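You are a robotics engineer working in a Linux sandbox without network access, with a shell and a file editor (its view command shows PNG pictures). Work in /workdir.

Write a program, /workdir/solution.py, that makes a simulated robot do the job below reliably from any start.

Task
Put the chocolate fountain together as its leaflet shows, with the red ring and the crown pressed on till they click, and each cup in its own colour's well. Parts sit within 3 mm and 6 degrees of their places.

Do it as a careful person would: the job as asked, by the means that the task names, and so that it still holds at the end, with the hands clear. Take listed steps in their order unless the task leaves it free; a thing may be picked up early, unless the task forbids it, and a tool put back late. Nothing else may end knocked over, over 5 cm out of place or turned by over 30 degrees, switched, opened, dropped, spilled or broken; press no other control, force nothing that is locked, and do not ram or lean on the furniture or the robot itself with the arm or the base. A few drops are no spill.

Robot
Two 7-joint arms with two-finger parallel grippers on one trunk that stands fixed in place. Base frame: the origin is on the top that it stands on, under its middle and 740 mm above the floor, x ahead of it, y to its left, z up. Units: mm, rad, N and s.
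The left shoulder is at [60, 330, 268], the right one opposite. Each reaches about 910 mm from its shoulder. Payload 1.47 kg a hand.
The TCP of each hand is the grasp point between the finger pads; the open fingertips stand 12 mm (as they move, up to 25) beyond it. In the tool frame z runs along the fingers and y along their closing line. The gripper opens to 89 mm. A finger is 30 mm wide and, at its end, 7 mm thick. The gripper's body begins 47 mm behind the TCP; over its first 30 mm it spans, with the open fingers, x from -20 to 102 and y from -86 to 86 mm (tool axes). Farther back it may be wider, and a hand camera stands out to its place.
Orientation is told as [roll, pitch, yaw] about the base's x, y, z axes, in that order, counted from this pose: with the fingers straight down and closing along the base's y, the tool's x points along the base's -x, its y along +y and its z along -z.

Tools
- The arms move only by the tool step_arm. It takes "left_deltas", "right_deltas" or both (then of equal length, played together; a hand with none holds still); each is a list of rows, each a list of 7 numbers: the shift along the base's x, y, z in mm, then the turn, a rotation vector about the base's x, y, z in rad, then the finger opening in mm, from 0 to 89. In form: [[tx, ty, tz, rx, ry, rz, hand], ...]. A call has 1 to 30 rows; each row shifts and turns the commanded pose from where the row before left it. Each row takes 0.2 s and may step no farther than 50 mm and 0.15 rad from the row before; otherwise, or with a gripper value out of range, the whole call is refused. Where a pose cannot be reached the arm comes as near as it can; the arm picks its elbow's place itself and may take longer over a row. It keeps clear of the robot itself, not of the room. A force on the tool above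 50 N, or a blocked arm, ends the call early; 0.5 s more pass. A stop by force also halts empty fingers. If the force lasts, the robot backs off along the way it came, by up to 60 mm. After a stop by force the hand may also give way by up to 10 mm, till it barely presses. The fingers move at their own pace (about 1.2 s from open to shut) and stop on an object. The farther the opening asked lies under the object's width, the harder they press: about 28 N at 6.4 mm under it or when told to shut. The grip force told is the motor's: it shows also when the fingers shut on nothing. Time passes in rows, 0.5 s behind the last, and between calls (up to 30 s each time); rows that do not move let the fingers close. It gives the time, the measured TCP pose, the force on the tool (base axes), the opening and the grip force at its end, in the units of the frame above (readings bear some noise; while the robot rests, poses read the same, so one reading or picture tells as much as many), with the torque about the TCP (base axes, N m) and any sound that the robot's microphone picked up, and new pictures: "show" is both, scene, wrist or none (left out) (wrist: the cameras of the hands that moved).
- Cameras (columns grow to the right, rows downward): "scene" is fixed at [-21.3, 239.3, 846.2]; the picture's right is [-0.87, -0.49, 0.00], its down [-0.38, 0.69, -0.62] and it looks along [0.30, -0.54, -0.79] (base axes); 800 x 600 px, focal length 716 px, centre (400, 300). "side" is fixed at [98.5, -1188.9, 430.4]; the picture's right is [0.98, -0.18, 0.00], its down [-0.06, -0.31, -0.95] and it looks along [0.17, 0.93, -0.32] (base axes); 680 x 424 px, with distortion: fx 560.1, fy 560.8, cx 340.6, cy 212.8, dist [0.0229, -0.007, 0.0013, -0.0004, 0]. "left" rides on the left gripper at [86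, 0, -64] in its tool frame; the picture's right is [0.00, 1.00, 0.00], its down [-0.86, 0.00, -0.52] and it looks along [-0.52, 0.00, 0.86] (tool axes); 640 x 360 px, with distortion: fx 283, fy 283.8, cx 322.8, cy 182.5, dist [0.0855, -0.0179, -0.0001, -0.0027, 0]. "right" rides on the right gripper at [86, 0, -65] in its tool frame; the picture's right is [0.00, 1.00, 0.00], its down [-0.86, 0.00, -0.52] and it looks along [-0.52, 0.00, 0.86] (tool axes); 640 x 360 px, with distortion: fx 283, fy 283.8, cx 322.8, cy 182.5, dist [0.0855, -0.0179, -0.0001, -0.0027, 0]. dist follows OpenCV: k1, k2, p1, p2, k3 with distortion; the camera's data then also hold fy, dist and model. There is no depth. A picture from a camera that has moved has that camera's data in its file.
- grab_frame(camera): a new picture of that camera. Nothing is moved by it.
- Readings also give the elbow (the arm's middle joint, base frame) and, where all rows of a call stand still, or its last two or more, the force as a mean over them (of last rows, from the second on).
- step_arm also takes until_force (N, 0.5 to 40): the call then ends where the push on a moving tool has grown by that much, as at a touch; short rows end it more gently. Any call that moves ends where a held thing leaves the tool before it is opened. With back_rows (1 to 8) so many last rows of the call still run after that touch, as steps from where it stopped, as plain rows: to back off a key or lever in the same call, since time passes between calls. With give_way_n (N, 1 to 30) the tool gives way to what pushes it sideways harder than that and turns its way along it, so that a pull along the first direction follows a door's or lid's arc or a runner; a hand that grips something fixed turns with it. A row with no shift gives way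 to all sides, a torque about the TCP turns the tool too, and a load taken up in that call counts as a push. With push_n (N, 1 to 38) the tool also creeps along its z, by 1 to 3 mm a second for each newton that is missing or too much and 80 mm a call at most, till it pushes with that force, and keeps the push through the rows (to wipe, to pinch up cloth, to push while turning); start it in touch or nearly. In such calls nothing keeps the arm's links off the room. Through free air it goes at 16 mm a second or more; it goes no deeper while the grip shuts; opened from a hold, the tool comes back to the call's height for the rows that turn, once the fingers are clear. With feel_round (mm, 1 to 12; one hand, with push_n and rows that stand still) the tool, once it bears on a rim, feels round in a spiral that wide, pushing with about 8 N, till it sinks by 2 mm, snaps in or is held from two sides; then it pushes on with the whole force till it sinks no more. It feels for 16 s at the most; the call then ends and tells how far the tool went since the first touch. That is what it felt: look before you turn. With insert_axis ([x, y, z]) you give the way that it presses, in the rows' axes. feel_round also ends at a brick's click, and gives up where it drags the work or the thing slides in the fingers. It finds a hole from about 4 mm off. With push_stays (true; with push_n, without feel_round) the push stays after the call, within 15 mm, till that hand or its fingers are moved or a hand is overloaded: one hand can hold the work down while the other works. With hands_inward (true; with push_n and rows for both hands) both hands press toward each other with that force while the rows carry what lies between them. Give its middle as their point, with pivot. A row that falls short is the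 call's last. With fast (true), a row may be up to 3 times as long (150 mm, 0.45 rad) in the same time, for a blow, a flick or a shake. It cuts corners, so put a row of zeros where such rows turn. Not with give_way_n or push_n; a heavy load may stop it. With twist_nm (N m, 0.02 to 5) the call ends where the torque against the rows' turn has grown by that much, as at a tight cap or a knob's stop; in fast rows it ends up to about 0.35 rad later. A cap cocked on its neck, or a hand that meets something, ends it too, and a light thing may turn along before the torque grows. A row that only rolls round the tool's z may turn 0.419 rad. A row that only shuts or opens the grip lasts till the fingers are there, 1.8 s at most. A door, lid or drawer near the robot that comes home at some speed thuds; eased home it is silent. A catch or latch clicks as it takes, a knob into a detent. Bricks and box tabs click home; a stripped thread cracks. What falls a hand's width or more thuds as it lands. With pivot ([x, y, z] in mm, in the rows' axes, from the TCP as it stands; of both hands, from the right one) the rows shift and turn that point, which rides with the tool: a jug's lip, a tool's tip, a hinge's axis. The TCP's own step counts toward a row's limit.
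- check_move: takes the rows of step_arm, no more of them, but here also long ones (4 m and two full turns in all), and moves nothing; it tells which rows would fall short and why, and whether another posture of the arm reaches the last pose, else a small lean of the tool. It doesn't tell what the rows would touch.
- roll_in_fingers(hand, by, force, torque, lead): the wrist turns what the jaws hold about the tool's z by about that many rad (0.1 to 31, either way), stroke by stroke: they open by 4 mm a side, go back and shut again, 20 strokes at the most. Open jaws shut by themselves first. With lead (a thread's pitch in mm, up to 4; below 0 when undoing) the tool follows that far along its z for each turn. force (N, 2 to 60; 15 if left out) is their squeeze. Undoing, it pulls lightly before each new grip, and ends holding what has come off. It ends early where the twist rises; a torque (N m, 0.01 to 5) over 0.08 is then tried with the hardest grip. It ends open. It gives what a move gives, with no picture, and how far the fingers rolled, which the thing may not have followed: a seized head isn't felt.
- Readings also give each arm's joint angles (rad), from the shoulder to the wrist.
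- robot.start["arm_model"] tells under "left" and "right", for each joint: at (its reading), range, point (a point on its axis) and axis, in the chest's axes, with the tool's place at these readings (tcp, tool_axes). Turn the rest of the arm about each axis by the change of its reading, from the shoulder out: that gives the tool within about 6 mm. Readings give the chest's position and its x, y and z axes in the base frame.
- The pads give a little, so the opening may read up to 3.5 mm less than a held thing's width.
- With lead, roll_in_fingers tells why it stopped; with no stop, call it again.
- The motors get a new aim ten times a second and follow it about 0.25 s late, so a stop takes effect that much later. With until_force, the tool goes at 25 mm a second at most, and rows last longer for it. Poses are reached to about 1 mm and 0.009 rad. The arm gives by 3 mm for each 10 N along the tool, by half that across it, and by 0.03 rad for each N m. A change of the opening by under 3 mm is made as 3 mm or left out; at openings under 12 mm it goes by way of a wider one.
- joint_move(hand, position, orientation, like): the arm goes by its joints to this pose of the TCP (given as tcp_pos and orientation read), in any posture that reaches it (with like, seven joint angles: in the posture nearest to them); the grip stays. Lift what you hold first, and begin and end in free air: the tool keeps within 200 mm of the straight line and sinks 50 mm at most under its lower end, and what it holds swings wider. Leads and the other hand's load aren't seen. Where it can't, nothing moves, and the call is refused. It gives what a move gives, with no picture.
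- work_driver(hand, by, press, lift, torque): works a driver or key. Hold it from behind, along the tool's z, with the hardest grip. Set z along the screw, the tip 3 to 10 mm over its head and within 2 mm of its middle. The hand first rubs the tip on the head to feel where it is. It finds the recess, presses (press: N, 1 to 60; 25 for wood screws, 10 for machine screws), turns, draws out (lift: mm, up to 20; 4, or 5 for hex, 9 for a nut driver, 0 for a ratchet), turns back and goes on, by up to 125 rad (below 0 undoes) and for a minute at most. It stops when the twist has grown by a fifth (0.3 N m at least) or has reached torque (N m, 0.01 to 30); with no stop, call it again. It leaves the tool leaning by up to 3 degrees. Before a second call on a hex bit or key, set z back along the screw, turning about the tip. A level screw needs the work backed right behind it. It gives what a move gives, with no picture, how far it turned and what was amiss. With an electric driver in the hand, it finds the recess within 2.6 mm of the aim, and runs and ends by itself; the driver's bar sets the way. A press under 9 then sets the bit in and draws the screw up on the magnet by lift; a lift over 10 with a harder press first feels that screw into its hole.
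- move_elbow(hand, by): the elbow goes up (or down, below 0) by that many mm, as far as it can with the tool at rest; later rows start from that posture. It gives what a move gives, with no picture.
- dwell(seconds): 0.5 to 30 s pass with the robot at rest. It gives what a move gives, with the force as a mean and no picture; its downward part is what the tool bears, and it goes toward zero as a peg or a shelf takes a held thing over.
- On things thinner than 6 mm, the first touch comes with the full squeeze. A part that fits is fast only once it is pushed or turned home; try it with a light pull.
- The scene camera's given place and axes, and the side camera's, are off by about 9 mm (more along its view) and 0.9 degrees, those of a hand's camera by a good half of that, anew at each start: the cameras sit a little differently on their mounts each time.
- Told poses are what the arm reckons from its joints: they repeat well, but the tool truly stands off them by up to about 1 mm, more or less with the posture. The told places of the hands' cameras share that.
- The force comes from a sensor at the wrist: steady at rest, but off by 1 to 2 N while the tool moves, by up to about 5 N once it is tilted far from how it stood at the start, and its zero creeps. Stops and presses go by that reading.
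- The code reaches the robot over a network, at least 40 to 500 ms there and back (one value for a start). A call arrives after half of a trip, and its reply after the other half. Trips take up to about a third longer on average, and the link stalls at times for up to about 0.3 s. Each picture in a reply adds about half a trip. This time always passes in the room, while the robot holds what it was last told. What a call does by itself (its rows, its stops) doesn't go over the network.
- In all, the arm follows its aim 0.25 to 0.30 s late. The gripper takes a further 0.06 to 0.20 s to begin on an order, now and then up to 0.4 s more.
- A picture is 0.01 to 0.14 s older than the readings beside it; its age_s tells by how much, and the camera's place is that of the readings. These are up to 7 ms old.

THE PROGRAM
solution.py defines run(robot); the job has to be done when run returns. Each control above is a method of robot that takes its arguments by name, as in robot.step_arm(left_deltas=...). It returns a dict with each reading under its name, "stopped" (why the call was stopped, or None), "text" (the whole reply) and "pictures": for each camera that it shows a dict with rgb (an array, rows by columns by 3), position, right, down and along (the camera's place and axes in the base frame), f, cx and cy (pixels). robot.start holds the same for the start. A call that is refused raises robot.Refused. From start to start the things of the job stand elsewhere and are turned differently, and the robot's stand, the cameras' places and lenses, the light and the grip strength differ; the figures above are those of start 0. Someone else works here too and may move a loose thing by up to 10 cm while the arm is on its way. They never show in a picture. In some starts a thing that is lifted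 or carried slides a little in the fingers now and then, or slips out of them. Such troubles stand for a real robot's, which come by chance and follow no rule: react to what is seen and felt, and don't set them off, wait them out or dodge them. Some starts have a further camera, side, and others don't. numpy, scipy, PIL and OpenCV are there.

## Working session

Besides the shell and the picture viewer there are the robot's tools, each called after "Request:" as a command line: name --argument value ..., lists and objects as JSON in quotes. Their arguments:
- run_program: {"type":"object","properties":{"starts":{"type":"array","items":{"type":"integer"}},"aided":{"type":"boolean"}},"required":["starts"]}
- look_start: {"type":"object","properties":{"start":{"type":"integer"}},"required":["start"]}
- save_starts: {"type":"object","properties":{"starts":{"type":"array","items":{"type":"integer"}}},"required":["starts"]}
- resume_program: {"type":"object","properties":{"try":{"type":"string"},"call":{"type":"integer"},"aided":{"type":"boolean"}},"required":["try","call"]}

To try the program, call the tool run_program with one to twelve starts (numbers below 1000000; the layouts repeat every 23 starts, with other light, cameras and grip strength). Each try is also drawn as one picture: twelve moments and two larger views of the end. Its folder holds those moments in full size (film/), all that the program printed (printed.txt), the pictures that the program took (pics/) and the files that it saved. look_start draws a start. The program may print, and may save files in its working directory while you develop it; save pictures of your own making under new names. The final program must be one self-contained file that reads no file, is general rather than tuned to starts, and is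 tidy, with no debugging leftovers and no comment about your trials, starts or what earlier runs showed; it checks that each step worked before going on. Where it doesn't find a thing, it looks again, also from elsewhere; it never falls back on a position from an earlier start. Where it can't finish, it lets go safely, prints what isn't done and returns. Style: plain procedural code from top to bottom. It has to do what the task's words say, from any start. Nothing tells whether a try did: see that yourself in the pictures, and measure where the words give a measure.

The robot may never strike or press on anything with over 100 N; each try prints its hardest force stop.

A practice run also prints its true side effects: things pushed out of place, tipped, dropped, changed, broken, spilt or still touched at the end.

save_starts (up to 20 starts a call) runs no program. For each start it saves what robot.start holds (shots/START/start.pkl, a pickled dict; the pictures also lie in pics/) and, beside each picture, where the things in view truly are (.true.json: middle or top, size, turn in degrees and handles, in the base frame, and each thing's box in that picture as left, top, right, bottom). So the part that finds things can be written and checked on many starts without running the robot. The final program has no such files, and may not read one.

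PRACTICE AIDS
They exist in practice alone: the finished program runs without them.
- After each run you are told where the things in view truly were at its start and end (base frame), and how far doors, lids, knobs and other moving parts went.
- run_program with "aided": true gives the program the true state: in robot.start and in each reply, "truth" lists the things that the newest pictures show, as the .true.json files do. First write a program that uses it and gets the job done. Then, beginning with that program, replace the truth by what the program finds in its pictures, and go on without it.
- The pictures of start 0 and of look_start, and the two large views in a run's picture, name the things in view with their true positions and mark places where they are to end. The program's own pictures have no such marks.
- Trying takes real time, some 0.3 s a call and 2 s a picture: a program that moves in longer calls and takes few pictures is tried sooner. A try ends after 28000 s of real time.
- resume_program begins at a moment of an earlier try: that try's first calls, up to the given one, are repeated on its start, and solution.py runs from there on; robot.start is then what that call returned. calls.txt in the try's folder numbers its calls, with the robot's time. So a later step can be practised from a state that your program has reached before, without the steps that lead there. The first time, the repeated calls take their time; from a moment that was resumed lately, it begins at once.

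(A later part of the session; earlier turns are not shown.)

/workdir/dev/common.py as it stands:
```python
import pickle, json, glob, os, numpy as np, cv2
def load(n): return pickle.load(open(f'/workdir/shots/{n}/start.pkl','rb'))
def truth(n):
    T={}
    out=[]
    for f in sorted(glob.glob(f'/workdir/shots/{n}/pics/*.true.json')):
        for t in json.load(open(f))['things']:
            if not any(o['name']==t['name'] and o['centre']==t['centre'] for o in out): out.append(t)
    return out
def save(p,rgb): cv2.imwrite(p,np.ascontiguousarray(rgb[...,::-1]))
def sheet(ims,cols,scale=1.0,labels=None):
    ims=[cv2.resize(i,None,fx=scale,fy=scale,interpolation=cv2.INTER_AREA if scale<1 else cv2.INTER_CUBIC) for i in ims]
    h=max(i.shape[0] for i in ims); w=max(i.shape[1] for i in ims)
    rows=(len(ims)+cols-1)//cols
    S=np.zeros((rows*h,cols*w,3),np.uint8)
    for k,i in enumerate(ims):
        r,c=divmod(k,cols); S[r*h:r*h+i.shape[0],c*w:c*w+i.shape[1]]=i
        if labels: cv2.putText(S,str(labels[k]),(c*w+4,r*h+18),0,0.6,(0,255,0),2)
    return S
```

View /tmp/s23.png

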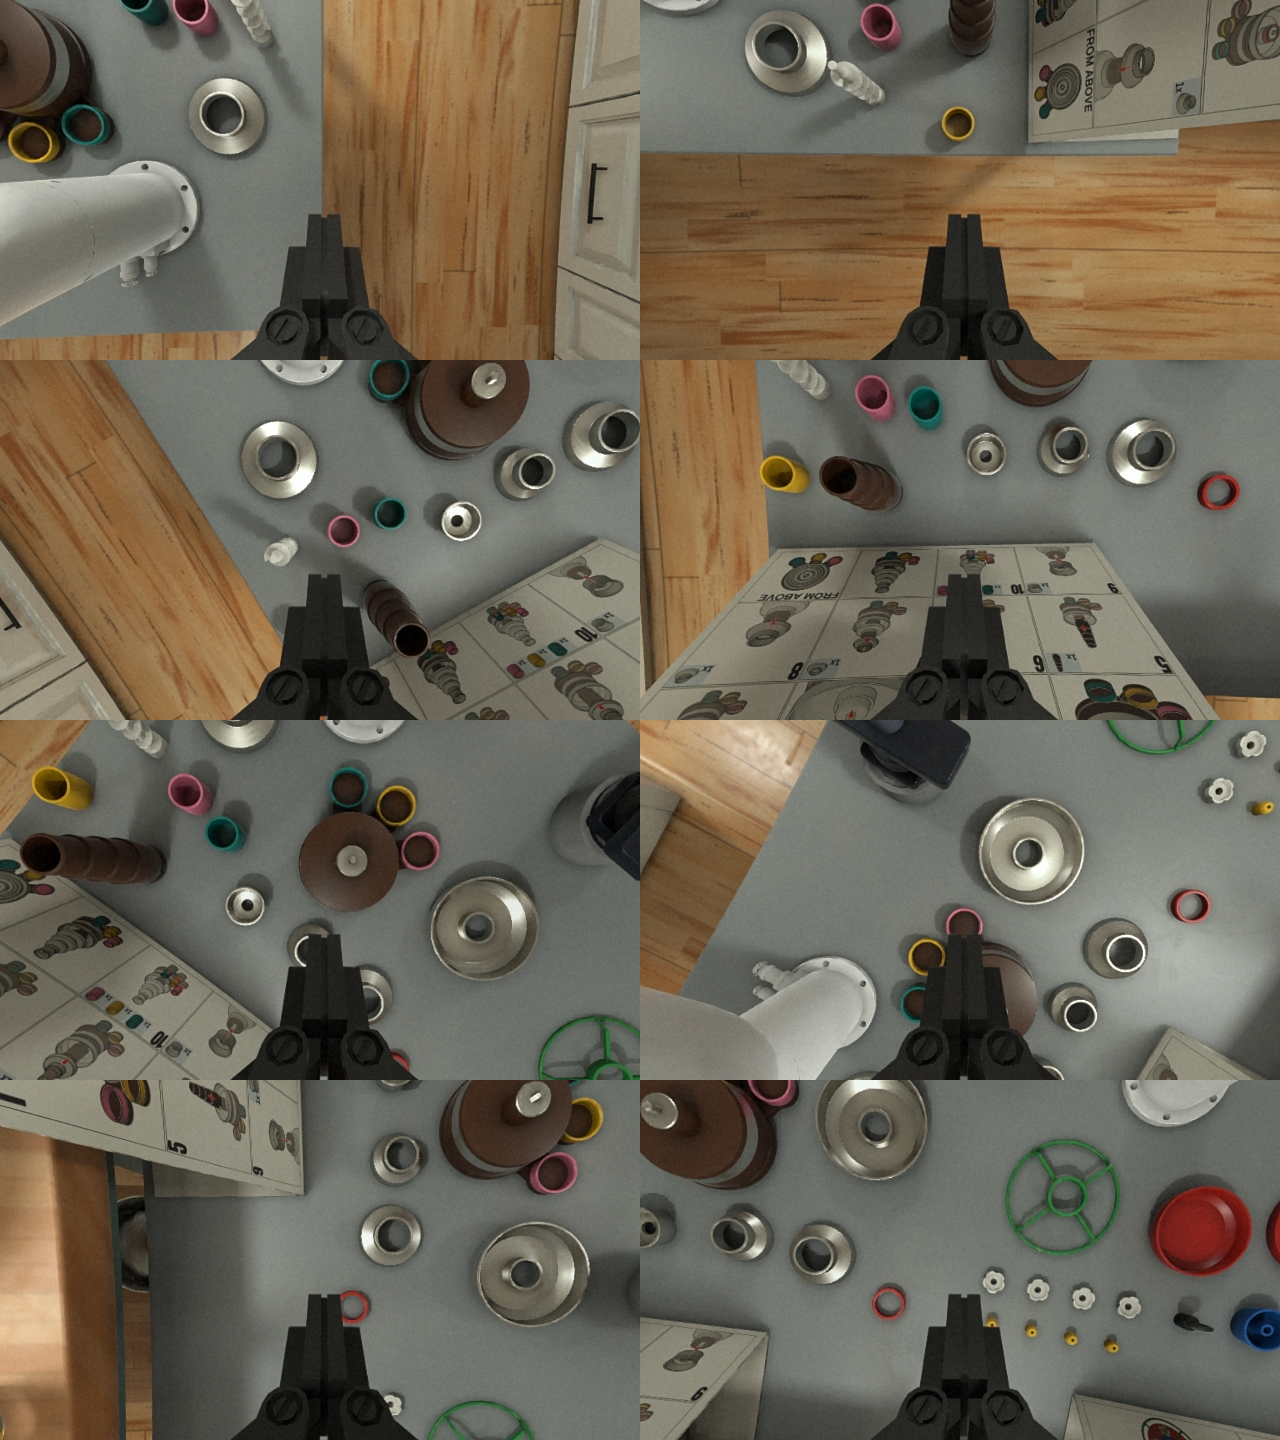

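Request:
run_program --starts '[35,36,37,38,39,40,41,42,43,44,45]' --aided true

```text
start 35: the program ran to its end; ended at 51 s after 27 calls; force stops 0; side effects: none; picture: runs/019_start35/film.png
truly, at the start (base frame, mm): fountain base middle [240.0, -328.0, 44.0], turned -84.0 degrees; fountain bowl middle [174.0, -132.0, 14.0], turned 7.0 degrees; fountain auger middle [314.0, -622.0, 61.0], turned -76.0 degrees; fountain tower middle [411.0, -496.0, 68.0], turned 28.0 degrees; large fountain tier middle [164.0, -494.0, 14.0], turned -84.0 degrees; medium fountain tier middle [458.0, -125.0, 14.0], turned 161.0 degrees; small fountain tier middle [422.0, -264.0, 14.0], turned -79.0 degrees; topping cup middle [400.0, -580.0, 17.0], turned 92.0 degrees; topping cup middle [342.0, -179.0, 17.0], turned 131.0 degrees; topping cup middle [274.0, -486.0, 17.0], turned -133.0 degrees; sealing ring middle [326.0, -8.0, 5.0], turned -122.0 degrees; fountain crown middle [422.0, -407.0, 12.0], turned 169.0 degrees; salad oil bottle middle [720.0, -20.0, 259.0], turned 170.0 degrees; lid middle [720.0, -20.0, 354.0], turned 170.0 degrees; bee guard middle [412.0, 70.0, 7.0], turned -90.0 degrees; spinner crank middle [714.0, -200.0, 288.0], turned to 0.0 degrees (shut 0.0, open 360.0)
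truly, at the end (base frame, mm): fountain base middle [240.0, -328.0, 44.0], turned -84.0 degrees; fountain bowl middle [174.0, -132.0, 14.0], turned 7.0 degrees; fountain auger middle [314.0, -622.0, 61.0], turned -76.0 degrees; fountain tower middle [411.0, -496.0, 68.0], turned 28.0 degrees; large fountain tier middle [164.0, -494.0, 14.0], turned -84.0 degrees; medium fountain tier middle [458.0, -125.0, 14.0], turned 161.0 degrees; small fountain tier middle [422.0, -264.0, 14.0], turned -79.0 degrees; topping cup middle [400.0, -580.0, 17.0], turned 92.0 degrees; topping cup middle [342.0, -179.0, 17.0], turned 131.0 degrees; topping cup middle [274.0, -486.0, 17.0], turned -133.0 degrees; sealing ring middle [326.0, -8.0, 5.0], turned -122.0 degrees; fountain crown middle [422.0, -407.0, 12.0], turned 169.0 degrees; feeder flower middle [355.0, 122.0, 5.0], turned -56.0 degrees; bee guard middle [412.0, 125.0, 7.0], turned -90.0 degrees; feeder flower middle [356.0, 62.0, 5.0], turned -39.0 degrees; feeder flower middle [355.0, 183.0, 5.0], turned -73.0 degrees
truly, parts that move: spinner crank turns from 0 (shut) to 360 (open) degrees: 0 at the start, 0 to 0 on the way, 0 at the end
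29 0 [[-1.02 -1.07 -0.59  2.58 -0.08  1.45 -1.35]]
True
64 0 [[-0.82  0.14 -0.03  1.68  0.29  1.67 -2.45]]
True
22 0 [[ 0.35 -0.39 -0.67  2.13 -0.12  1.77 -2.85]]
True
22 0 [[-0.79  0.39  1.06  1.53 -0.22  1.85 -2.85]]
True
22 0 [[-1.35  0.57  2.18  2.09 -0.34  1.85 -2.85]]
True
48 10 [[-0.12 -1.22  0.36  2.64  0.76  1.88 -1.95]]
True
64 0 [[ 0.63  0.35  0.25  1.41 -0.37  1.74  2.45]]
True
64 0 [[ 0.66  0.54  0.31  1.15  0.16  1.8  -2.35]]
True

start 36: the program ran to its end; ended at 48 s after 27 calls; force stops 0; side effects: none; picture: runs/019_start36/film.png
truly, at the start (base frame, mm): fountain base middle [226.0, -325.0, 44.0], turned -91.0 degrees; fountain bowl middle [209.0, -128.0, 14.0], turned -174.0 degrees; fountain auger middle [365.0, -616.0, 61.0], turned -114.0 degrees; fountain tower middle [335.0, -524.0, 68.0], turned 26.0 degrees; large fountain tier middle [142.0, -536.0, 14.0], turned 162.0 degrees; medium fountain tier middle [356.0, -133.0, 14.0], turned 15.0 degrees; small fountain tier middle [407.0, -334.0, 14.0], turned -125.0 degrees; topping cup middle [270.0, -618.0, 17.0], turned -78.0 degrees; topping cup middle [365.0, -434.0, 17.0], turned 7.0 degrees; topping cup middle [255.0, -535.0, 17.0], turned 21.0 degrees; sealing ring middle [349.0, -20.0, 5.0], turned -119.0 degrees; fountain crown middle [526.0, -149.0, 12.0], turned -104.0 degrees; bee guard middle [412.0, 70.0, 7.0], turned -90.0 degrees; feeder flower middle [356.0, 62.0, 5.0], turned -39.0 degrees; lid middle [720.0, -20.0, 354.0], turned 170.0 degrees; salad oil bottle middle [720.0, -20.0, 259.0], turned 170.0 degrees
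truly, at the end (base frame, mm): fountain base middle [226.0, -325.0, 44.0], turned -91.0 degrees; fountain bowl middle [209.0, -128.0, 14.0], turned -174.0 degrees; fountain auger middle [365.0, -616.0, 61.0], turned -114.0 degrees; fountain tower middle [335.0, -524.0, 68.0], turned 26.0 degrees; large fountain tier middle [142.0, -536.0, 14.0], turned 162.0 degrees; medium fountain tier middle [356.0, -133.0, 14.0], turned 15.0 degrees; small fountain tier middle [407.0, -334.0, 14.0], turned -125.0 degrees; topping cup middle [270.0, -618.0, 17.0], turned -78.0 degrees; topping cup middle [365.0, -434.0, 17.0], turned 7.0 degrees; topping cup middle [255.0, -535.0, 17.0], turned 21.0 degrees; sealing ring middle [349.0, -20.0, 5.0], turned -119.0 degrees; fountain crown middle [526.0, -149.0, 12.0], turned -104.0 degrees; feeder flower middle [355.0, 122.0, 5.0], turned -56.0 degrees; bee guard middle [412.0, 125.0, 7.0], turned -90.0 degrees; feeder flower middle [356.0, 62.0, 5.0], turned -39.0 degrees; feeder flower middle [355.0, 183.0, 5.0], turned -73.0 degrees
truly, parts that move: spinner crank turns from 0 (shut) to 360 (open) degrees: 0 at the start, 0 to 0 on the way, 0 at the end
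29 0 [[-1.02 -1.07 -0.59  2.58 -0.08  1.45 -1.35]]
True
64 0 [[-0.82  0.14 -0.03  1.68  0.29  1.67 -2.45]]
True
22 0 [[ 0.35 -0.39 -0.67  2.13 -0.12  1.77 -2.85]]
True
22 0 [[-0.79  0.39  1.06  1.53 -0.22  1.85 -2.85]]
True
22 0 [[-1.35  0.57  2.18  2.09 -0.34  1.85 -2.85]]
True
48 10 [[-0.12 -1.22  0.36  2.64  0.76  1.88 -1.95]]
True
64 0 [[ 0.63  0.35  0.25  1.41 -0.37  1.74  2.45]]
True
64 0 [[ 0.66  0.54  0.31  1.15  0.16  1.8  -2.35]]
True

start 37: the program ran to its end; ended at 50 s after 27 calls; force stops 0; side effects: none; picture: runs/019_start37/film.png
truly, at the start (base frame, mm): fountain base middle [303.0, -131.0, 44.0], turned -93.0 degrees; fountain bowl middle [184.0, 86.0, 14.0], turned -58.0 degrees; fountain auger middle [369.0, -445.0, 61.0], turned -93.0 degrees; fountain tower middle [458.0, -273.0, 68.0], turned 1.0 degrees; large fountain tier middle [260.0, -377.0, 14.0], turned 56.0 degrees; medium fountain tier middle [433.0, 49.0, 14.0], turned -8.0 degrees; small fountain tier middle [461.0, -86.0, 14.0], turned -117.0 degrees; topping cup middle [477.0, -405.0, 17.0], turned -16.0 degrees; topping cup middle [377.0, -313.0, 17.0], turned 132.0 degrees; topping cup middle [98.0, -143.0, 17.0], turned 53.0 degrees; sealing ring middle [517.0, 152.0, 5.0], turned -40.0 degrees; fountain crown middle [469.0, -187.0, 12.0], turned 92.0 degrees; fountain leaflet middle [634.0, -280.0, 133.0], turned -90.0 degrees; spinner crank middle [764.0, -50.0, 288.0], turned to 0.0 degrees (shut 0.0, open 360.0); feeder flower middle [406.0, 212.0, 5.0], turned -39.0 degrees; bee guard middle [462.0, 220.0, 7.0], turned -90.0 degrees
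truly, at the end (base frame, mm): fountain base middle [303.0, -131.0, 44.0], turned -93.0 degrees; fountain bowl middle [184.0, 86.0, 14.0], turned -58.0 degrees; fountain auger middle [369.0, -445.0, 61.0], turned -93.0 degrees; fountain tower middle [458.0, -273.0, 68.0], turned 1.0 degrees; large fountain tier middle [260.0, -377.0, 14.0], turned 56.0 degrees; medium fountain tier middle [433.0, 49.0, 14.0], turned -8.0 degrees; small fountain tier middle [461.0, -86.0, 14.0], turned -117.0 degrees; topping cup middle [477.0, -405.0, 17.0], turned -16.0 degrees; topping cup middle [377.0, -313.0, 17.0], turned 132.0 degrees; topping cup middle [98.0, -143.0, 17.0], turned 53.0 degrees; sealing ring middle [517.0, 152.0, 5.0], turned -40.0 degrees; fountain crown middle [469.0, -187.0, 12.0], turned 92.0 degrees; feeder flower middle [406.0, 212.0, 5.0], turned -39.0 degrees; bee guard middle [462.0, 220.0, 7.0], turned -90.0 degrees; feeder flower middle [405.0, 272.0, 5.0], turned -56.0 degrees; perch ring middle [280.0, 280.0, 12.0], turned -90.0 degrees
truly, parts that move: spinner crank turns from 0 (shut) to 360 (open) degrees: 0 at the start, 0 to 0 on the way, 0 at the end
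29 0 [[-1.02 -1.07 -0.59  2.58 -0.08  1.45 -1.35]]
True
64 0 [[-0.82  0.14 -0.03  1.68  0.29  1.67 -2.45]]
True
22 0 [[ 0.35 -0.39 -0.67  2.13 -0.12  1.77 -2.85]]
True
22 0 [[-0.79  0.39  1.06  1.53 -0.22  1.85 -2.85]]
True
22 0 [[-1.35  0.57  2.18  2.09 -0.34  1.85 -2.85]]
True
48 10 [[-0.12 -1.22  0.36  2.64  0.76  1.88 -1.95]]
True
64 0 [[ 0.63  0.35  0.25  1.41 -0.37  1.74  2.45]]
True
64 0 [[ 0.66  0.54  0.31  1.15  0.16  1.8  -2.35]]
True

start 38: the program ran to its end; ended at 45 s after 28 calls; force stops 0; side effects: none; picture: runs/019_start38/film.png
truly, at the start (base frame, mm): fountain base middle [241.0, -65.0, 44.0], turned 1.0 degrees; fountain bowl middle [188.0, 118.0, 14.0], turned -95.0 degrees; fountain auger middle [418.0, -247.0, 61.0], turned -93.0 degrees; fountain tower middle [444.0, -325.0, 68.0], turned -117.0 degrees; large fountain tier middle [210.0, -252.0, 14.0], turned -63.0 degrees; medium fountain tier middle [457.0, 116.0, 14.0], turned -114.0 degrees; small fountain tier middle [444.0, -21.0, 14.0], turned -87.0 degrees; topping cup middle [196.0, -358.0, 17.0], turned 89.0 degrees; topping cup middle [378.0, -108.0, 17.0], turned 162.0 degrees; topping cup middle [359.0, -242.0, 17.0], turned -148.0 degrees; sealing ring middle [317.0, 145.0, 5.0], turned -123.0 degrees; fountain crown middle [449.0, -169.0, 12.0], turned 4.0 degrees; spinner crank middle [764.0, 50.0, 288.0], turned to 0.0 degrees (shut 0.0, open 360.0); fountain leaflet middle [630.0, -171.0, 133.0], turned -92.0 degrees; salad oil bottle middle [770.0, 230.0, 259.0], turned 170.0 degrees
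truly, at the end (base frame, mm): fountain base middle [241.0, -65.0, 44.0], turned 1.0 degrees; fountain bowl middle [188.0, 118.0, 14.0], turned -95.0 degrees; fountain auger middle [418.0, -247.0, 61.0], turned -93.0 degrees; fountain tower middle [444.0, -325.0, 68.0], turned -117.0 degrees; large fountain tier middle [210.0, -252.0, 14.0], turned -63.0 degrees; medium fountain tier middle [457.0, 116.0, 14.0], turned -114.0 degrees; small fountain tier middle [444.0, -21.0, 14.0], turned -87.0 degrees; topping cup middle [196.0, -358.0, 17.0], turned 89.0 degrees; topping cup middle [378.0, -108.0, 17.0], turned 162.0 degrees; topping cup middle [359.0, -242.0, 17.0], turned -148.0 degrees; sealing ring middle [317.0, 145.0, 5.0], turned -123.0 degrees; fountain crown middle [449.0, -169.0, 12.0], turned 4.0 degrees; feeder flower middle [406.0, 312.0, 5.0], turned -39.0 degrees; bee guard middle [462.0, 320.0, 7.0], turned -90.0 degrees; perch ring middle [280.0, 380.0, 12.0], turned -90.0 degrees; feeder flower middle [405.0, 372.0, 5.0], turned -56.0 degrees
truly, parts that move: spinner crank turns from 0 (shut) to 360 (open) degrees: 0 at the start, 0 to 0 on the way, 0 at the end
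29 0 [[-1.02 -1.07 -0.59  2.58 -0.08  1.45 -1.35]]
True
64 0 [[-0.82  0.14 -0.03  1.68  0.29  1.67 -2.45]]
True
22 0 [[ 0.35 -0.39 -0.67  2.13 -0.12  1.77 -2.85]]
True
22 0 [[-0.79  0.39  1.06  1.53 -0.22  1.85 -2.85]]
True
22 0 [[-1.35  0.57  2.18  2.09 -0.34  1.85 -2.85]]
True
48 10 [[-0.12 -1.22  0.36  2.64  0.76  1.88 -1.95]]
True
64 0 [[ 0.63  0.35  0.25  1.41 -0.37  1.74  2.45]]
True
64 0 [[ 0.66  0.54  0.31  1.15  0.16  1.8  -2.35]]
True

start 39: the program ran to its end; ended at 51 s after 26 calls; force stops 0; side effects: none; picture: runs/019_start39/film.png
truly, at the start (base frame, mm): fountain base middle [274.0, -262.0, 44.0], turned -93.0 degrees; fountain bowl middle [139.0, -71.0, 14.0], turned -14.0 degrees; fountain auger middle [498.0, -468.0, 61.0], turned -122.0 degrees; fountain tower middle [436.0, -539.0, 68.0], turned -110.0 degrees; large fountain tier middle [185.0, -441.0, 14.0], turned -13.0 degrees; medium fountain tier middle [456.0, -212.0, 14.0], turned -175.0 degrees; small fountain tier middle [550.0, -99.0, 14.0], turned -178.0 degrees; topping cup middle [342.0, -467.0, 17.0], turned 179.0 degrees; topping cup middle [451.0, -385.0, 17.0], turned 113.0 degrees; topping cup middle [308.0, -551.0, 17.0], turned 27.0 degrees; sealing ring middle [324.0, -8.0, 5.0], turned -28.0 degrees; fountain crown middle [443.0, -310.0, 12.0], turned -159.0 degrees; fountain leaflet middle [634.0, -380.0, 133.0], turned -90.0 degrees; feeder flower middle [406.0, 112.0, 5.0], turned -39.0 degrees; bee guard middle [462.0, 120.0, 7.0], turned -90.0 degrees; feeder flower middle [405.0, 172.0, 5.0], turned -56.0 degrees
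truly, at the end (base frame, mm): fountain base middle [274.0, -262.0, 44.0], turned -93.0 degrees; fountain bowl middle [139.0, -71.0, 14.0], turned -14.0 degrees; fountain auger middle [498.0, -468.0, 61.0], turned -122.0 degrees; fountain tower middle [436.0, -539.0, 68.0], turned -110.0 degrees; large fountain tier middle [185.0, -441.0, 14.0], turned -13.0 degrees; medium fountain tier middle [456.0, -212.0, 14.0], turned -175.0 degrees; small fountain tier middle [550.0, -99.0, 14.0], turned -178.0 degrees; topping cup middle [342.0, -467.0, 17.0], turned 179.0 degrees; topping cup middle [451.0, -385.0, 17.0], turned 113.0 degrees; topping cup middle [308.0, -551.0, 17.0], turned 27.0 degrees; sealing ring middle [324.0, -8.0, 5.0], turned -28.0 degrees; fountain crown middle [443.0, -310.0, 12.0], turned -159.0 degrees; feeder flower middle [406.0, 112.0, 5.0], turned -39.0 degrees; perch ring middle [280.0, 180.0, 12.0], turned -90.0 degrees; feeder flower middle [405.0, 172.0, 5.0], turned -56.0 degrees; bee guard middle [462.0, 120.0, 7.0], turned -90.0 degrees
truly, parts that move: spinner crank turns from 0 (shut) to 360 (open) degrees: 0 at the start, 0 to 0 on the way, 0 at the end
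30 0 [[-1.91 -0.83 -0.02  2.55  0.41  1.58 -1.95]]
True
64 0 [[-0.82  0.14 -0.03  1.68  0.29  1.67 -2.45]]
True
22 0 [[ 0.35 -0.39 -0.67  2.13 -0.12  1.77 -2.85]]
True
22 0 [[-0.79  0.39  1.06  1.53 -0.22  1.85 -2.85]]
True
22 0 [[-1.35  0.57  2.18  2.09 -0.34  1.85 -2.85]]
True
48 10 [[-0.12 -1.22  0.36  2.64  0.76  1.88 -1.95]]
True
64 0 [[ 0.63  0.35  0.25  1.41 -0.37  1.74  2.45]]
True
64 0 [[ 0.66  0.54  0.31  1.15  0.16  1.8  -2.35]]
True

start 40: the program ran to its end; ended at 51 s after 27 calls; force stops 0; side effects: none; picture: runs/019_start40/film.png
truly, at the start (base frame, mm): fountain base middle [260.0, -292.0, 44.0], turned -79.0 degrees; fountain bowl middle [133.0, -83.0, 14.0], turned -95.0 degrees; fountain auger middle [371.0, -564.0, 61.0], turned -107.0 degrees; fountain tower middle [441.0, -454.0, 68.0], turned 162.0 degrees; large fountain tier middle [267.0, -514.0, 14.0], turned 173.0 degrees; medium fountain tier middle [460.0, -51.0, 14.0], turned 18.0 degrees; small fountain tier middle [446.0, -176.0, 14.0], turned -152.0 degrees; topping cup middle [363.0, -471.0, 17.0], turned -90.0 degrees; topping cup middle [479.0, -525.0, 17.0], turned 177.0 degrees; topping cup middle [418.0, -325.0, 17.0], turned -33.0 degrees; sealing ring middle [271.0, -35.0, 5.0], turned -32.0 degrees; fountain crown middle [135.0, -472.0, 12.0], turned 102.0 degrees; feeder flower middle [406.0, 112.0, 5.0], turned -39.0 degrees; bee guard middle [462.0, 120.0, 7.0], turned -90.0 degrees; feeder flower middle [405.0, 172.0, 5.0], turned -56.0 degrees; bee guard middle [462.0, 175.0, 7.0], turned -90.0 degrees
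truly, at the end (base frame, mm): fountain base middle [260.0, -292.0, 44.0], turned -79.0 degrees; fountain bowl middle [133.0, -83.0, 14.0], turned -95.0 degrees; fountain auger middle [371.0, -564.0, 61.0], turned -107.0 degrees; fountain tower middle [441.0, -454.0, 68.0], turned 162.0 degrees; large fountain tier middle [267.0, -514.0, 14.0], turned 173.0 degrees; medium fountain tier middle [460.0, -51.0, 14.0], turned 18.0 degrees; small fountain tier middle [446.0, -176.0, 14.0], turned -152.0 degrees; topping cup middle [363.0, -471.0, 17.0], turned -90.0 degrees; topping cup middle [479.0, -525.0, 17.0], turned 177.0 degrees; topping cup middle [418.0, -325.0, 17.0], turned -33.0 degrees; sealing ring middle [271.0, -35.0, 5.0], turned -32.0 degrees; fountain crown middle [135.0, -472.0, 12.0], turned 102.0 degrees; feeder flower middle [406.0, 112.0, 5.0], turned -39.0 degrees; perch ring middle [280.0, 180.0, 12.0], turned -90.0 degrees; feeder flower middle [405.0, 172.0, 5.0], turned -56.0 degrees; bee guard middle [462.0, 120.0, 7.0], turned -90.0 degrees
truly, parts that move: spinner crank turns from 0 (shut) to 360 (open) degrees: 0 at the start, 0 to 0 on the way, 0 at the end
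29 0 [[-1.02 -1.07 -0.59  2.58 -0.08  1.45 -1.35]]
True
64 0 [[-0.82  0.14 -0.03  1.68  0.29  1.67 -2.45]]
True
22 0 [[ 0.35 -0.39 -0.67  2.13 -0.12  1.77 -2.85]]
True
22 0 [[-0.79  0.39  1.06  1.53 -0.22  1.85 -2.85]]
True
22 0 [[-1.35  0.57  2.18  2.09 -0.34  1.85 -2.85]]
True
48 10 [[-0.12 -1.22  0.36  2.64  0.76  1.88 -1.95]]
True
64 0 [[ 0.63  0.35  0.25  1.41 -0.37  1.74  2.45]]
True
64 0 [[ 0.66  0.54  0.31  1.15  0.16  1.8  -2.35]]
True

start 41: the program ran to its end; ended at 50 s after 26 calls; force stops 0; side effects: none; picture: runs/019_start41/film.png
truly, at the start (base frame, mm): fountain base middle [240.0, -135.0, 44.0], turned 0.0 degrees; fountain bowl middle [178.0, 103.0, 14.0], turned -82.0 degrees; fountain auger middle [365.0, -418.0, 61.0], turned -101.0 degrees; fountain tower middle [428.0, -458.0, 68.0], turned -73.0 degrees; large fountain tier middle [195.0, -334.0, 14.0], turned -105.0 degrees; medium fountain tier middle [447.0, -23.0, 14.0], turned -83.0 degrees; small fountain tier middle [396.0, -125.0, 14.0], turned -86.0 degrees; topping cup middle [388.0, -322.0, 17.0], turned -50.0 degrees; topping cup middle [463.0, -310.0, 17.0], turned 23.0 degrees; topping cup middle [257.0, -460.0, 17.0], turned -30.0 degrees; sealing ring middle [296.0, 163.0, 5.0], turned -107.0 degrees; fountain crown middle [432.0, -213.0, 12.0], turned -114.0 degrees; salad oil bottle middle [770.0, 130.0, 259.0], turned 170.0 degrees; fountain leaflet middle [634.0, -280.0, 133.0], turned -90.0 degrees; bee guard middle [462.0, 220.0, 7.0], turned -90.0 degrees; feeder flower middle [406.0, 212.0, 5.0], turned -39.0 degrees
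truly, at the end (base frame, mm): fountain base middle [240.0, -135.0, 44.0], turned 0.0 degrees; fountain bowl middle [178.0, 103.0, 14.0], turned -82.0 degrees; fountain auger middle [365.0, -418.0, 61.0], turned -101.0 degrees; fountain tower middle [428.0, -458.0, 68.0], turned -73.0 degrees; large fountain tier middle [195.0, -334.0, 14.0], turned -105.0 degrees; medium fountain tier middle [447.0, -23.0, 14.0], turned -83.0 degrees; small fountain tier middle [396.0, -125.0, 14.0], turned -86.0 degrees; topping cup middle [388.0, -322.0, 17.0], turned -50.0 degrees; topping cup middle [463.0, -310.0, 17.0], turned 23.0 degrees; topping cup middle [257.0, -460.0, 17.0], turned -30.0 degrees; sealing ring middle [296.0, 163.0, 5.0], turned -107.0 degrees; fountain crown middle [432.0, -213.0, 12.0], turned -114.0 degrees; feeder flower middle [406.0, 212.0, 5.0], turned -39.0 degrees; bee guard middle [462.0, 220.0, 7.0], turned -90.0 degrees; feeder flower middle [405.0, 272.0, 5.0], turned -56.0 degrees; perch ring middle [280.0, 280.0, 12.0], turned -90.0 degrees
30 0 [[-1.91 -0.83 -0.02  2.55  0.41  1.58 -1.95]]
True
64 0 [[-0.82  0.14 -0.03  1.68  0.29  1.67 -2.45]]
True
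22 0 [[ 0.35 -0.39 -0.67  2.13 -0.12  1.77 -2.85]]
True
22 0 [[-0.79  0.39  1.06  1.53 -0.22  1.85 -2.85]]
True
22 0 [[-1.35  0.57  2.18  2.09 -0.34  1.85 -2.85]]
True
48 10 [[-0.12 -1.22  0.36  2.64  0.76  1.88 -1.95]]
True
64 0 [[ 0.63  0.35  0.25  1.41 -0.37  1.74  2.45]]
True
64 0 [[ 0.66  0.54  0.31  1.15  0.16  1.8  -2.35]]
True

start 42: the program ran to its end; ended at 49 s after 26 calls; force stops 0; side effects: none; picture: runs/019_start42/film.png
truly, at the start (base frame, mm): fountain base middle [248.0, -320.0, 44.0], turned -90.0 degrees; fountain bowl middle [47.0, -176.0, 14.0], turned 41.0 degrees; fountain auger middle [296.0, -534.0, 61.0], turned -106.0 degrees; fountain tower middle [399.0, -544.0, 68.0], turned 108.0 degrees; large fountain tier middle [142.0, -504.0, 14.0], turned 164.0 degrees; medium fountain tier middle [359.0, -167.0, 14.0], turned -1.0 degrees; small fountain tier middle [471.0, -129.0, 14.0], turned 116.0 degrees; topping cup middle [323.0, -611.0, 17.0], turned -163.0 degrees; topping cup middle [301.0, -466.0, 17.0], turned 141.0 degrees; topping cup middle [234.0, -608.0, 17.0], turned 167.0 degrees; sealing ring middle [249.0, -140.0, 5.0], turned 89.0 degrees; fountain crown middle [419.0, -409.0, 12.0], turned -120.0 degrees; lid middle [720.0, -20.0, 354.0], turned 170.0 degrees; salad oil bottle middle [720.0, -20.0, 259.0], turned 170.0 degrees; bee guard middle [412.0, 70.0, 7.0], turned -90.0 degrees; feeder flower middle [356.0, 62.0, 5.0], turned -39.0 degrees
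truly, at the end (base frame, mm): fountain base middle [248.0, -320.0, 44.0], turned -90.0 degrees; fountain bowl middle [47.0, -176.0, 14.0], turned 41.0 degrees; fountain auger middle [296.0, -534.0, 61.0], turned -106.0 degrees; fountain tower middle [399.0, -544.0, 68.0], turned 108.0 degrees; large fountain tier middle [142.0, -504.0, 14.0], turned 164.0 degrees; medium fountain tier middle [359.0, -167.0, 14.0], turned -1.0 degrees; small fountain tier middle [471.0, -129.0, 14.0], turned 116.0 degrees; topping cup middle [323.0, -611.0, 17.0], turned -163.0 degrees; topping cup middle [301.0, -466.0, 17.0], turned 141.0 degrees; topping cup middle [234.0, -608.0, 17.0], turned 167.0 degrees; sealing ring middle [249.0, -140.0, 5.0], turned 89.0 degrees; fountain crown middle [419.0, -409.0, 12.0], turned -120.0 degrees; feeder flower middle [355.0, 122.0, 5.0], turned -56.0 degrees; bee guard middle [412.0, 125.0, 7.0], turned -90.0 degrees; feeder flower middle [356.0, 62.0, 5.0], turned -39.0 degrees; feeder flower middle [355.0, 183.0, 5.0], turned -73.0 degrees
truly, parts that move: spinner crank turns from 0 (shut) to 360 (open) degrees: 0 at the start, 0 to 0 on the way, 0 at the end
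30 0 [[-1.91 -0.83 -0.02  2.55  0.41  1.58 -1.95]]
True
64 0 [[-0.82  0.14 -0.03  1.68  0.29  1.67 -2.45]]
True
22 0 [[ 0.35 -0.39 -0.67  2.13 -0.12  1.77 -2.85]]
True
22 0 [[-0.79  0.39  1.06  1.53 -0.22  1.85 -2.85]]
True
22 0 [[-1.35  0.57  2.18  2.09 -0.34  1.85 -2.85]]
True
48 10 [[-0.12 -1.22  0.36  2.64  0.76  1.88 -1.95]]
True
64 0 [[ 0.63  0.35  0.25  1.41 -0.37  1.74  2.45]]
True
64 0 [[ 0.66  0.54  0.31  1.15  0.16  1.8  -2.35]]
True

start 43: the program ran to its end; ended at 61 s after 27 calls; force stops 0; side effects: none; picture: runs/019_start43/film.png
truly, at the start (base frame, mm): fountain base middle [298.0, -270.0, 44.0], turned -90.0 degrees; fountain bowl middle [180.0, -82.0, 14.0], turned 82.0 degrees; fountain auger middle [383.0, -571.0, 61.0], turned -71.0 degrees; fountain tower middle [472.0, -526.0, 68.0], turned 93.0 degrees; large fountain tier middle [211.0, -455.0, 14.0], turned 130.0 degrees; medium fountain tier middle [334.0, -103.0, 14.0], turned -105.0 degrees; small fountain tier middle [469.0, -228.0, 14.0], turned -102.0 degrees; topping cup middle [391.0, -493.0, 17.0], turned 164.0 degrees; topping cup middle [474.0, -402.0, 17.0], turned 86.0 degrees; topping cup middle [120.0, -203.0, 17.0], turned 166.0 degrees; sealing ring middle [370.0, 24.0, 5.0], turned -85.0 degrees; fountain crown middle [464.0, -331.0, 12.0], turned -103.0 degrees; spinner crank middle [764.0, -150.0, 288.0], turned to 0.0 degrees (shut 0.0, open 360.0); salad oil bottle middle [770.0, 30.0, 259.0], turned 170.0 degrees; lid middle [770.0, 30.0, 354.0], turned 170.0 degrees; bee guard middle [462.0, 120.0, 7.0], turned -90.0 degrees
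truly, at the end (base frame, mm): fountain base middle [298.0, -270.0, 44.0], turned -90.0 degrees; fountain bowl middle [180.0, -82.0, 14.0], turned 82.0 degrees; fountain auger middle [383.0, -571.0, 61.0], turned -71.0 degrees; fountain tower middle [472.0, -526.0, 68.0], turned 93.0 degrees; large fountain tier middle [211.0, -455.0, 14.0], turned 130.0 degrees; medium fountain tier middle [334.0, -103.0, 14.0], turned -105.0 degrees; small fountain tier middle [469.0, -228.0, 14.0], turned -102.0 degrees; topping cup middle [391.0, -493.0, 17.0], turned 164.0 degrees; topping cup middle [474.0, -402.0, 17.0], turned 86.0 degrees; topping cup middle [120.0, -203.0, 17.0], turned 166.0 degrees; sealing ring middle [370.0, 24.0, 5.0], turned -85.0 degrees; fountain crown middle [464.0, -331.0, 12.0], turned -103.0 degrees; feeder flower middle [406.0, 112.0, 5.0], turned -39.0 degrees; perch ring middle [280.0, 180.0, 12.0], turned -90.0 degrees; feeder flower middle [405.0, 172.0, 5.0], turned -56.0 degrees; bee guard middle [462.0, 120.0, 7.0], turned -90.0 degrees
truly, parts that move: spinner crank turns from 0 (shut) to 360 (open) degrees: 0 at the start, 0 to 0 on the way, 0 at the end
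29 0 [[-1.02 -1.07 -0.59  2.58 -0.08  1.45 -1.35]]
True
64 0 [[-0.82  0.14 -0.03  1.68  0.29  1.67 -2.45]]
True
22 0 [[ 0.35 -0.39 -0.67  2.13 -0.12  1.77 -2.85]]
True
22 0 [[-0.79  0.39  1.06  1.53 -0.22  1.85 -2.85]]
True
22 0 [[-1.35  0.57  2.18  2.09 -0.34  1.85 -2.85]]
True
48 10 [[-0.12 -1.22  0.36  2.64  0.76  1.88 -1.95]]
True
64 0 [[ 0.63  0.35  0.25  1.41 -0.37  1.74  2.45]]
True
64 0 [[ 0.66  0.54  0.31  1.15  0.16  1.8  -2.35]]
True

start 44: the program ran to its end; ended at 46 s after 26 calls; force stops 0; side effects: none; picture: runs/019_start44/film.png
truly, at the start (base frame, mm): fountain base middle [239.0, -305.0, 44.0], turned -90.0 degrees; fountain bowl middle [228.0, -136.0, 14.0], turned -90.0 degrees; fountain auger middle [289.0, -595.0, 61.0], turned -83.0 degrees; fountain tower middle [202.0, -604.0, 68.0], turned -7.0 degrees; large fountain tier middle [62.0, -474.0, 14.0], turned 93.0 degrees; medium fountain tier middle [397.0, -124.0, 14.0], turned 122.0 degrees; small fountain tier middle [389.0, -251.0, 14.0], turned -73.0 degrees; topping cup middle [417.0, -398.0, 17.0], turned 71.0 degrees; topping cup middle [404.0, -545.0, 17.0], turned -4.0 degrees; topping cup middle [230.0, -459.0, 17.0], turned -38.0 degrees; sealing ring middle [120.0, -27.0, 5.0], turned -19.0 degrees; fountain crown middle [335.0, -531.0, 12.0], turned -94.0 degrees; salad oil bottle middle [720.0, -20.0, 259.0], turned 170.0 degrees; spinner crank middle [714.0, -200.0, 288.0], turned to 0.0 degrees (shut 0.0, open 360.0); bee guard middle [412.0, 70.0, 7.0], turned -90.0 degrees; feeder flower middle [356.0, 62.0, 5.0], turned -39.0 degrees
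truly, at the end (base frame, mm): fountain base middle [239.0, -305.0, 44.0], turned -90.0 degrees; fountain bowl middle [228.0, -136.0, 14.0], turned -90.0 degrees; fountain auger middle [289.0, -595.0, 61.0], turned -83.0 degrees; fountain tower middle [202.0, -604.0, 68.0], turned -7.0 degrees; large fountain tier middle [62.0, -474.0, 14.0], turned 93.0 degrees; medium fountain tier middle [397.0, -124.0, 14.0], turned 122.0 degrees; small fountain tier middle [389.0, -251.0, 14.0], turned -73.0 degrees; topping cup middle [417.0, -398.0, 17.0], turned 71.0 degrees; topping cup middle [404.0, -545.0, 17.0], turned -4.0 degrees; topping cup middle [230.0, -459.0, 17.0], turned -38.0 degrees; sealing ring middle [120.0, -27.0, 5.0], turned -19.0 degrees; fountain crown middle [335.0, -531.0, 12.0], turned -94.0 degrees; feeder flower middle [355.0, 122.0, 5.0], turned -56.0 degrees; bee guard middle [412.0, 125.0, 7.0], turned -90.0 degrees; feeder flower middle [356.0, 62.0, 5.0], turned -39.0 degrees; feeder flower middle [355.0, 183.0, 5.0], turned -73.0 degrees
truly, parts that move: spinner crank turns from 0 (shut) to 360 (open) degrees: 0 at the start, 0 to 0 on the way, 0 at the end
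30 0 [[-1.91 -0.83 -0.02  2.55  0.41  1.58 -1.95]]
True
64 0 [[-0.82  0.14 -0.03  1.68  0.29  1.67 -2.45]]
True
22 0 [[ 0.35 -0.39 -0.67  2.13 -0.12  1.77 -2.85]]
True
22 0 [[-0.79  0.39  1.06  1.53 -0.22  1.85 -2.85]]
True
22 0 [[-1.35  0.57  2.18  2.09 -0.34  1.85 -2.85]]
True
48 10 [[-0.12 -1.22  0.36  2.64  0.76  1.88 -1.95]]
True
64 0 [[ 0.63  0.35  0.25  1.41 -0.37  1.74  2.45]]
True
64 0 [[ 0.66  0.54  0.31  1.15  0.16  1.8  -2.35]]
True

start 45: the program ran to its end; ended at 53 s after 27 calls; force stops 0; side effects: none; picture: runs/019_start45/film.png
truly, at the start (base frame, mm): fountain base middle [269.0, -374.0, 44.0], turned -91.0 degrees; fountain bowl middle [86.0, -130.0, 14.0], turned -95.0 degrees; fountain auger middle [301.0, -638.0, 61.0], turned -92.0 degrees; fountain tower middle [364.0, -533.0, 68.0], turned -116.0 degrees; large fountain tier middle [166.0, -534.0, 14.0], turned -91.0 degrees; medium fountain tier middle [360.0, -220.0, 14.0], turned -90.0 degrees; small fountain tier middle [521.0, -173.0, 14.0], turned -149.0 degrees; topping cup middle [259.0, -569.0, 17.0], turned -175.0 degrees; topping cup middle [240.0, -650.0, 17.0], turned -13.0 degrees; topping cup middle [270.0, -250.0, 17.0], turned -82.0 degrees; sealing ring middle [215.0, -42.0, 5.0], turned 100.0 degrees; fountain crown middle [410.0, -337.0, 12.0], turned 20.0 degrees; bee guard middle [412.0, 20.0, 7.0], turned -90.0 degrees; lid middle [720.0, -70.0, 354.0], turned 170.0 degrees; feeder flower middle [356.0, 12.0, 5.0], turned -39.0 degrees; salad oil bottle middle [720.0, -70.0, 259.0], turned 170.0 degrees
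truly, at the end (base frame, mm): fountain base middle [269.0, -374.0, 44.0], turned -91.0 degrees; fountain bowl middle [86.0, -130.0, 14.0], turned -95.0 degrees; fountain auger middle [301.0, -638.0, 61.0], turned -92.0 degrees; fountain tower middle [364.0, -533.0, 68.0], turned -116.0 degrees; large fountain tier middle [166.0, -534.0, 14.0], turned -91.0 degrees; medium fountain tier middle [360.0, -220.0, 14.0], turned -90.0 degrees; small fountain tier middle [521.0, -173.0, 14.0], turned -149.0 degrees; topping cup middle [259.0, -569.0, 17.0], turned -175.0 degrees; topping cup middle [240.0, -650.0, 17.0], turned -13.0 degrees; topping cup middle [270.0, -250.0, 17.0], turned -82.0 degrees; sealing ring middle [215.0, -42.0, 5.0], turned 100.0 degrees; fountain crown middle [410.0, -337.0, 12.0], turned 20.0 degrees; feeder flower middle [355.0, 133.0, 5.0], turned -73.0 degrees; feeder flower middle [355.0, 72.0, 5.0], turned -56.0 degrees; bee guard middle [412.0, 130.0, 7.0], turned -90.0 degrees; bee guard middle [412.0, 75.0, 7.0], turned -90.0 degrees
truly, parts that move: spinner crank turns from 0 (shut) to 360 (open) degrees: 0 at the start, 0 to 0 on the way, 0 at the end
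29 0 [[-1.02 -1.07 -0.59  2.58 -0.08  1.45 -1.35]]
True
64 0 [[-0.82  0.14 -0.03  1.68  0.29  1.67 -2.45]]
True
22 0 [[ 0.35 -0.39 -0.67  2.13 -0.12  1.77 -2.85]]
True
22 0 [[-0.79  0.39  1.06  1.53 -0.22  1.85 -2.85]]
True
22 0 [[-1.35  0.57  2.18  2.09 -0.34  1.85 -2.85]]
True
48 10 [[-0.12 -1.22  0.36  2.64  0.76  1.88 -1.95]]
True
64 0 [[ 0.63  0.35  0.25  1.41 -0.37  1.74  2.45]]
True
64 0 [[ 0.66  0.54  0.31  1.15  0.16  1.8  -2.35]]
True
```

```bash
cd /workdir && cat > /tmp/v2.py <<'E'
import sys; sys.path.insert(0,'/workdir/dev')
from common import *
for r in ('010','013','014','016'):
    L=pickle.load(open(glob.glob(f'/workdir/runs/{r}_start100/log.pkl')[0],'rb'))
    print(r,[(i,l['tag'],l.get('cam')) for i,l in enumerate(L)])
L=pickle.load(open(f'/workdir/runs/013_start100/log.pkl','rb'))
S=[l for l in L if l['tag'] in('lift','above','left')]
save('/tmp/a.png',sheet([l['rgb'] for l in S],3,0.75,[l['tag'] for l in S]))
E
python3 /tmp/v2.py
```

```text
010 [(0, 'base', 'right'), (1, 'base', 'right'), (2, 'base', 'right'), (3, 'base', 'right'), (4, 'base', 'right'), (5, 'base', 'right'), (6, 'well', 'right'), (7, 'well', 'right'), (8, 'well', 'right'), (9, 'well', 'right'), (10, 'bowl', 'right'), (11, 'bowl', 'right'), (12, 'bowl', 'right'), (13, 'bowl', 'right'), (14, 'bowl', 'right'), (15, 'bowl', 'right'), (16, 'ring', 'right'), (17, 'ring', 'right'), (18, 'ring', 'right'), (19, 'ring', 'right'), (20, 'ring', 'right'), (21, 'ring', 'right'), (22, 'medium', 'right'), (23, 'medium', 'right'), (24, 'medium', 'right'), (25, 'medium', 'right'), (26, 'medium', 'right'), (27, 'medium', 'right'), (28, 'small', 'right'), (29, 'small', 'right'), (30, 'small', 'right'), (31, 'small', 'right'), (32, 'small', 'right'), (33, 'small', 'right'), (34, 'crown', 'right'), (35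, 'crown', 'right'), (36, 'crown', 'right'), (37, 'crown', 'right'), (38, 'crown', 'right'), (39, 'crown', 'right'), (40, 'cup', 'right'), (41, 'cup', 'right'), (42, 'cup', 'right'), (43, 'cup', 'right'), (44, 'cup', 'right'), (45, 'cup', 'right'), (46, 'tower', 'right'), (47, 'tower', 'right'), (48, 'tower', 'right'), (49, 'tower', 'right'), (50, 'tower', 'right'), (51, 'tower', 'right'), (52, 'auger', 'right'), (53, 'auger', 'right'), (54, 'auger', 'right'), (55, 'auger', 'right'), (56, 'auger', 'right'), (57, 'auger', 'right'), (58, 'large', 'right'), (59, 'large', 'right'), (60, 'large', 'right'), (61, 'large', 'right')]
013 [(0, 'bowl grip', 'right'), (1, 'bowl lift', 'right'), (2, 'bowl above', 'right'), (3, 'bowl in', 'right'), (4, 'bowl left', 'right'), (5, 'ring grip', 'right'), (6, 'ring lift', 'right'), (7, 'ring above', 'right'), (8, 'ring in', 'right'), (9, 'ring felt', 'right'), (10, 'ring left', 'right'), (11, 'auger grip', 'right'), (12, 'auger lift', 'right'), (13, 'auger above', 'right'), (14, 'auger in', 'right'), (15, 'auger left', 'right'), (16, 'tower grip', 'right'), (17, 'tower lift', 'right'), (18, 'tower above', 'right'), (19, 'tower in', 'right'), (20, 'tower left', 'right'), (21, 'large grip', 'right'), (22, 'large lift', 'right'), (23, 'large above', 'right'), (24, 'large in', 'right'), (25, 'large left', 'right'), (26, 'medium grip', 'right'), (27, 'medium lift', 'right'), (28, 'medium above', 'right'), (29, 'medium in', 'right'), (30, 'medium left', 'right'), (31, 'small grip', 'right'), (32, 'small lift', 'right'), (33, 'small above', 'right'), (34, 'small in', 'right'), (35, 'small left', 'right'), (36, 'crown grip', 'right'), (37, 'crown lift', 'right'), (38, 'crown above', 'right'), (39, 'crown in', 'right'), (40, 'crown felt', 'right'),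 (41, 'crown left', 'right')]
014 [(0, 'pressed', 'right'), (1, 'hover', 'right'), (2, 'grip', 'right'), (3, 'lift', 'right'), (4, 'hover', 'right'), (5, 'over', 'right'), (6, 'in', 'right'), (7, 'left', 'right'), (8, 'hover', 'right'), (9, 'grip', 'right'), (10, 'lift', 'right'), (11, 'hover', 'right'), (12, 'over', 'right'), (13, 'in', 'right'), (14, 'left', 'right')]
016 [(0, 'hover', 'right'), (1, 'hover', 'right'), (2, 'hover', 'right'), (3, 'hover', 'right'), (4, 'hover', 'right'), (5, 'hover', 'right'), (6, 'hover', 'right'), (7, 'hover', 'right'), (8, 'hover', 'right'), (9, 'hover', 'right'), (10, 'grip', 'right'), (11, 'lift', 'right'), (12, 'above', 'right'), (13, 'in', 'right'), (14, 'pressed', 'right'), (15, 'left', 'right')]Traceback (most recent call last):
  File "/tmp/v2.py", line 8, in <module>
    save('/tmp/a.png',sheet([l['rgb'] for l in S],3,0.75,[l['tag'] for l in S]))
                      ~~~~~^^^^^^^^^^^^^^^^^^^^^^^^^^^^^^^^^^^^^^^^^^^^^^^^^^^^
  File "/workdir/dev/common.py", line 13, in sheet
    h=max(i.shape[0] for i in ims); w=max(i.shape[1] for i in ims)
ValueError: max() iterable argument is empty
```

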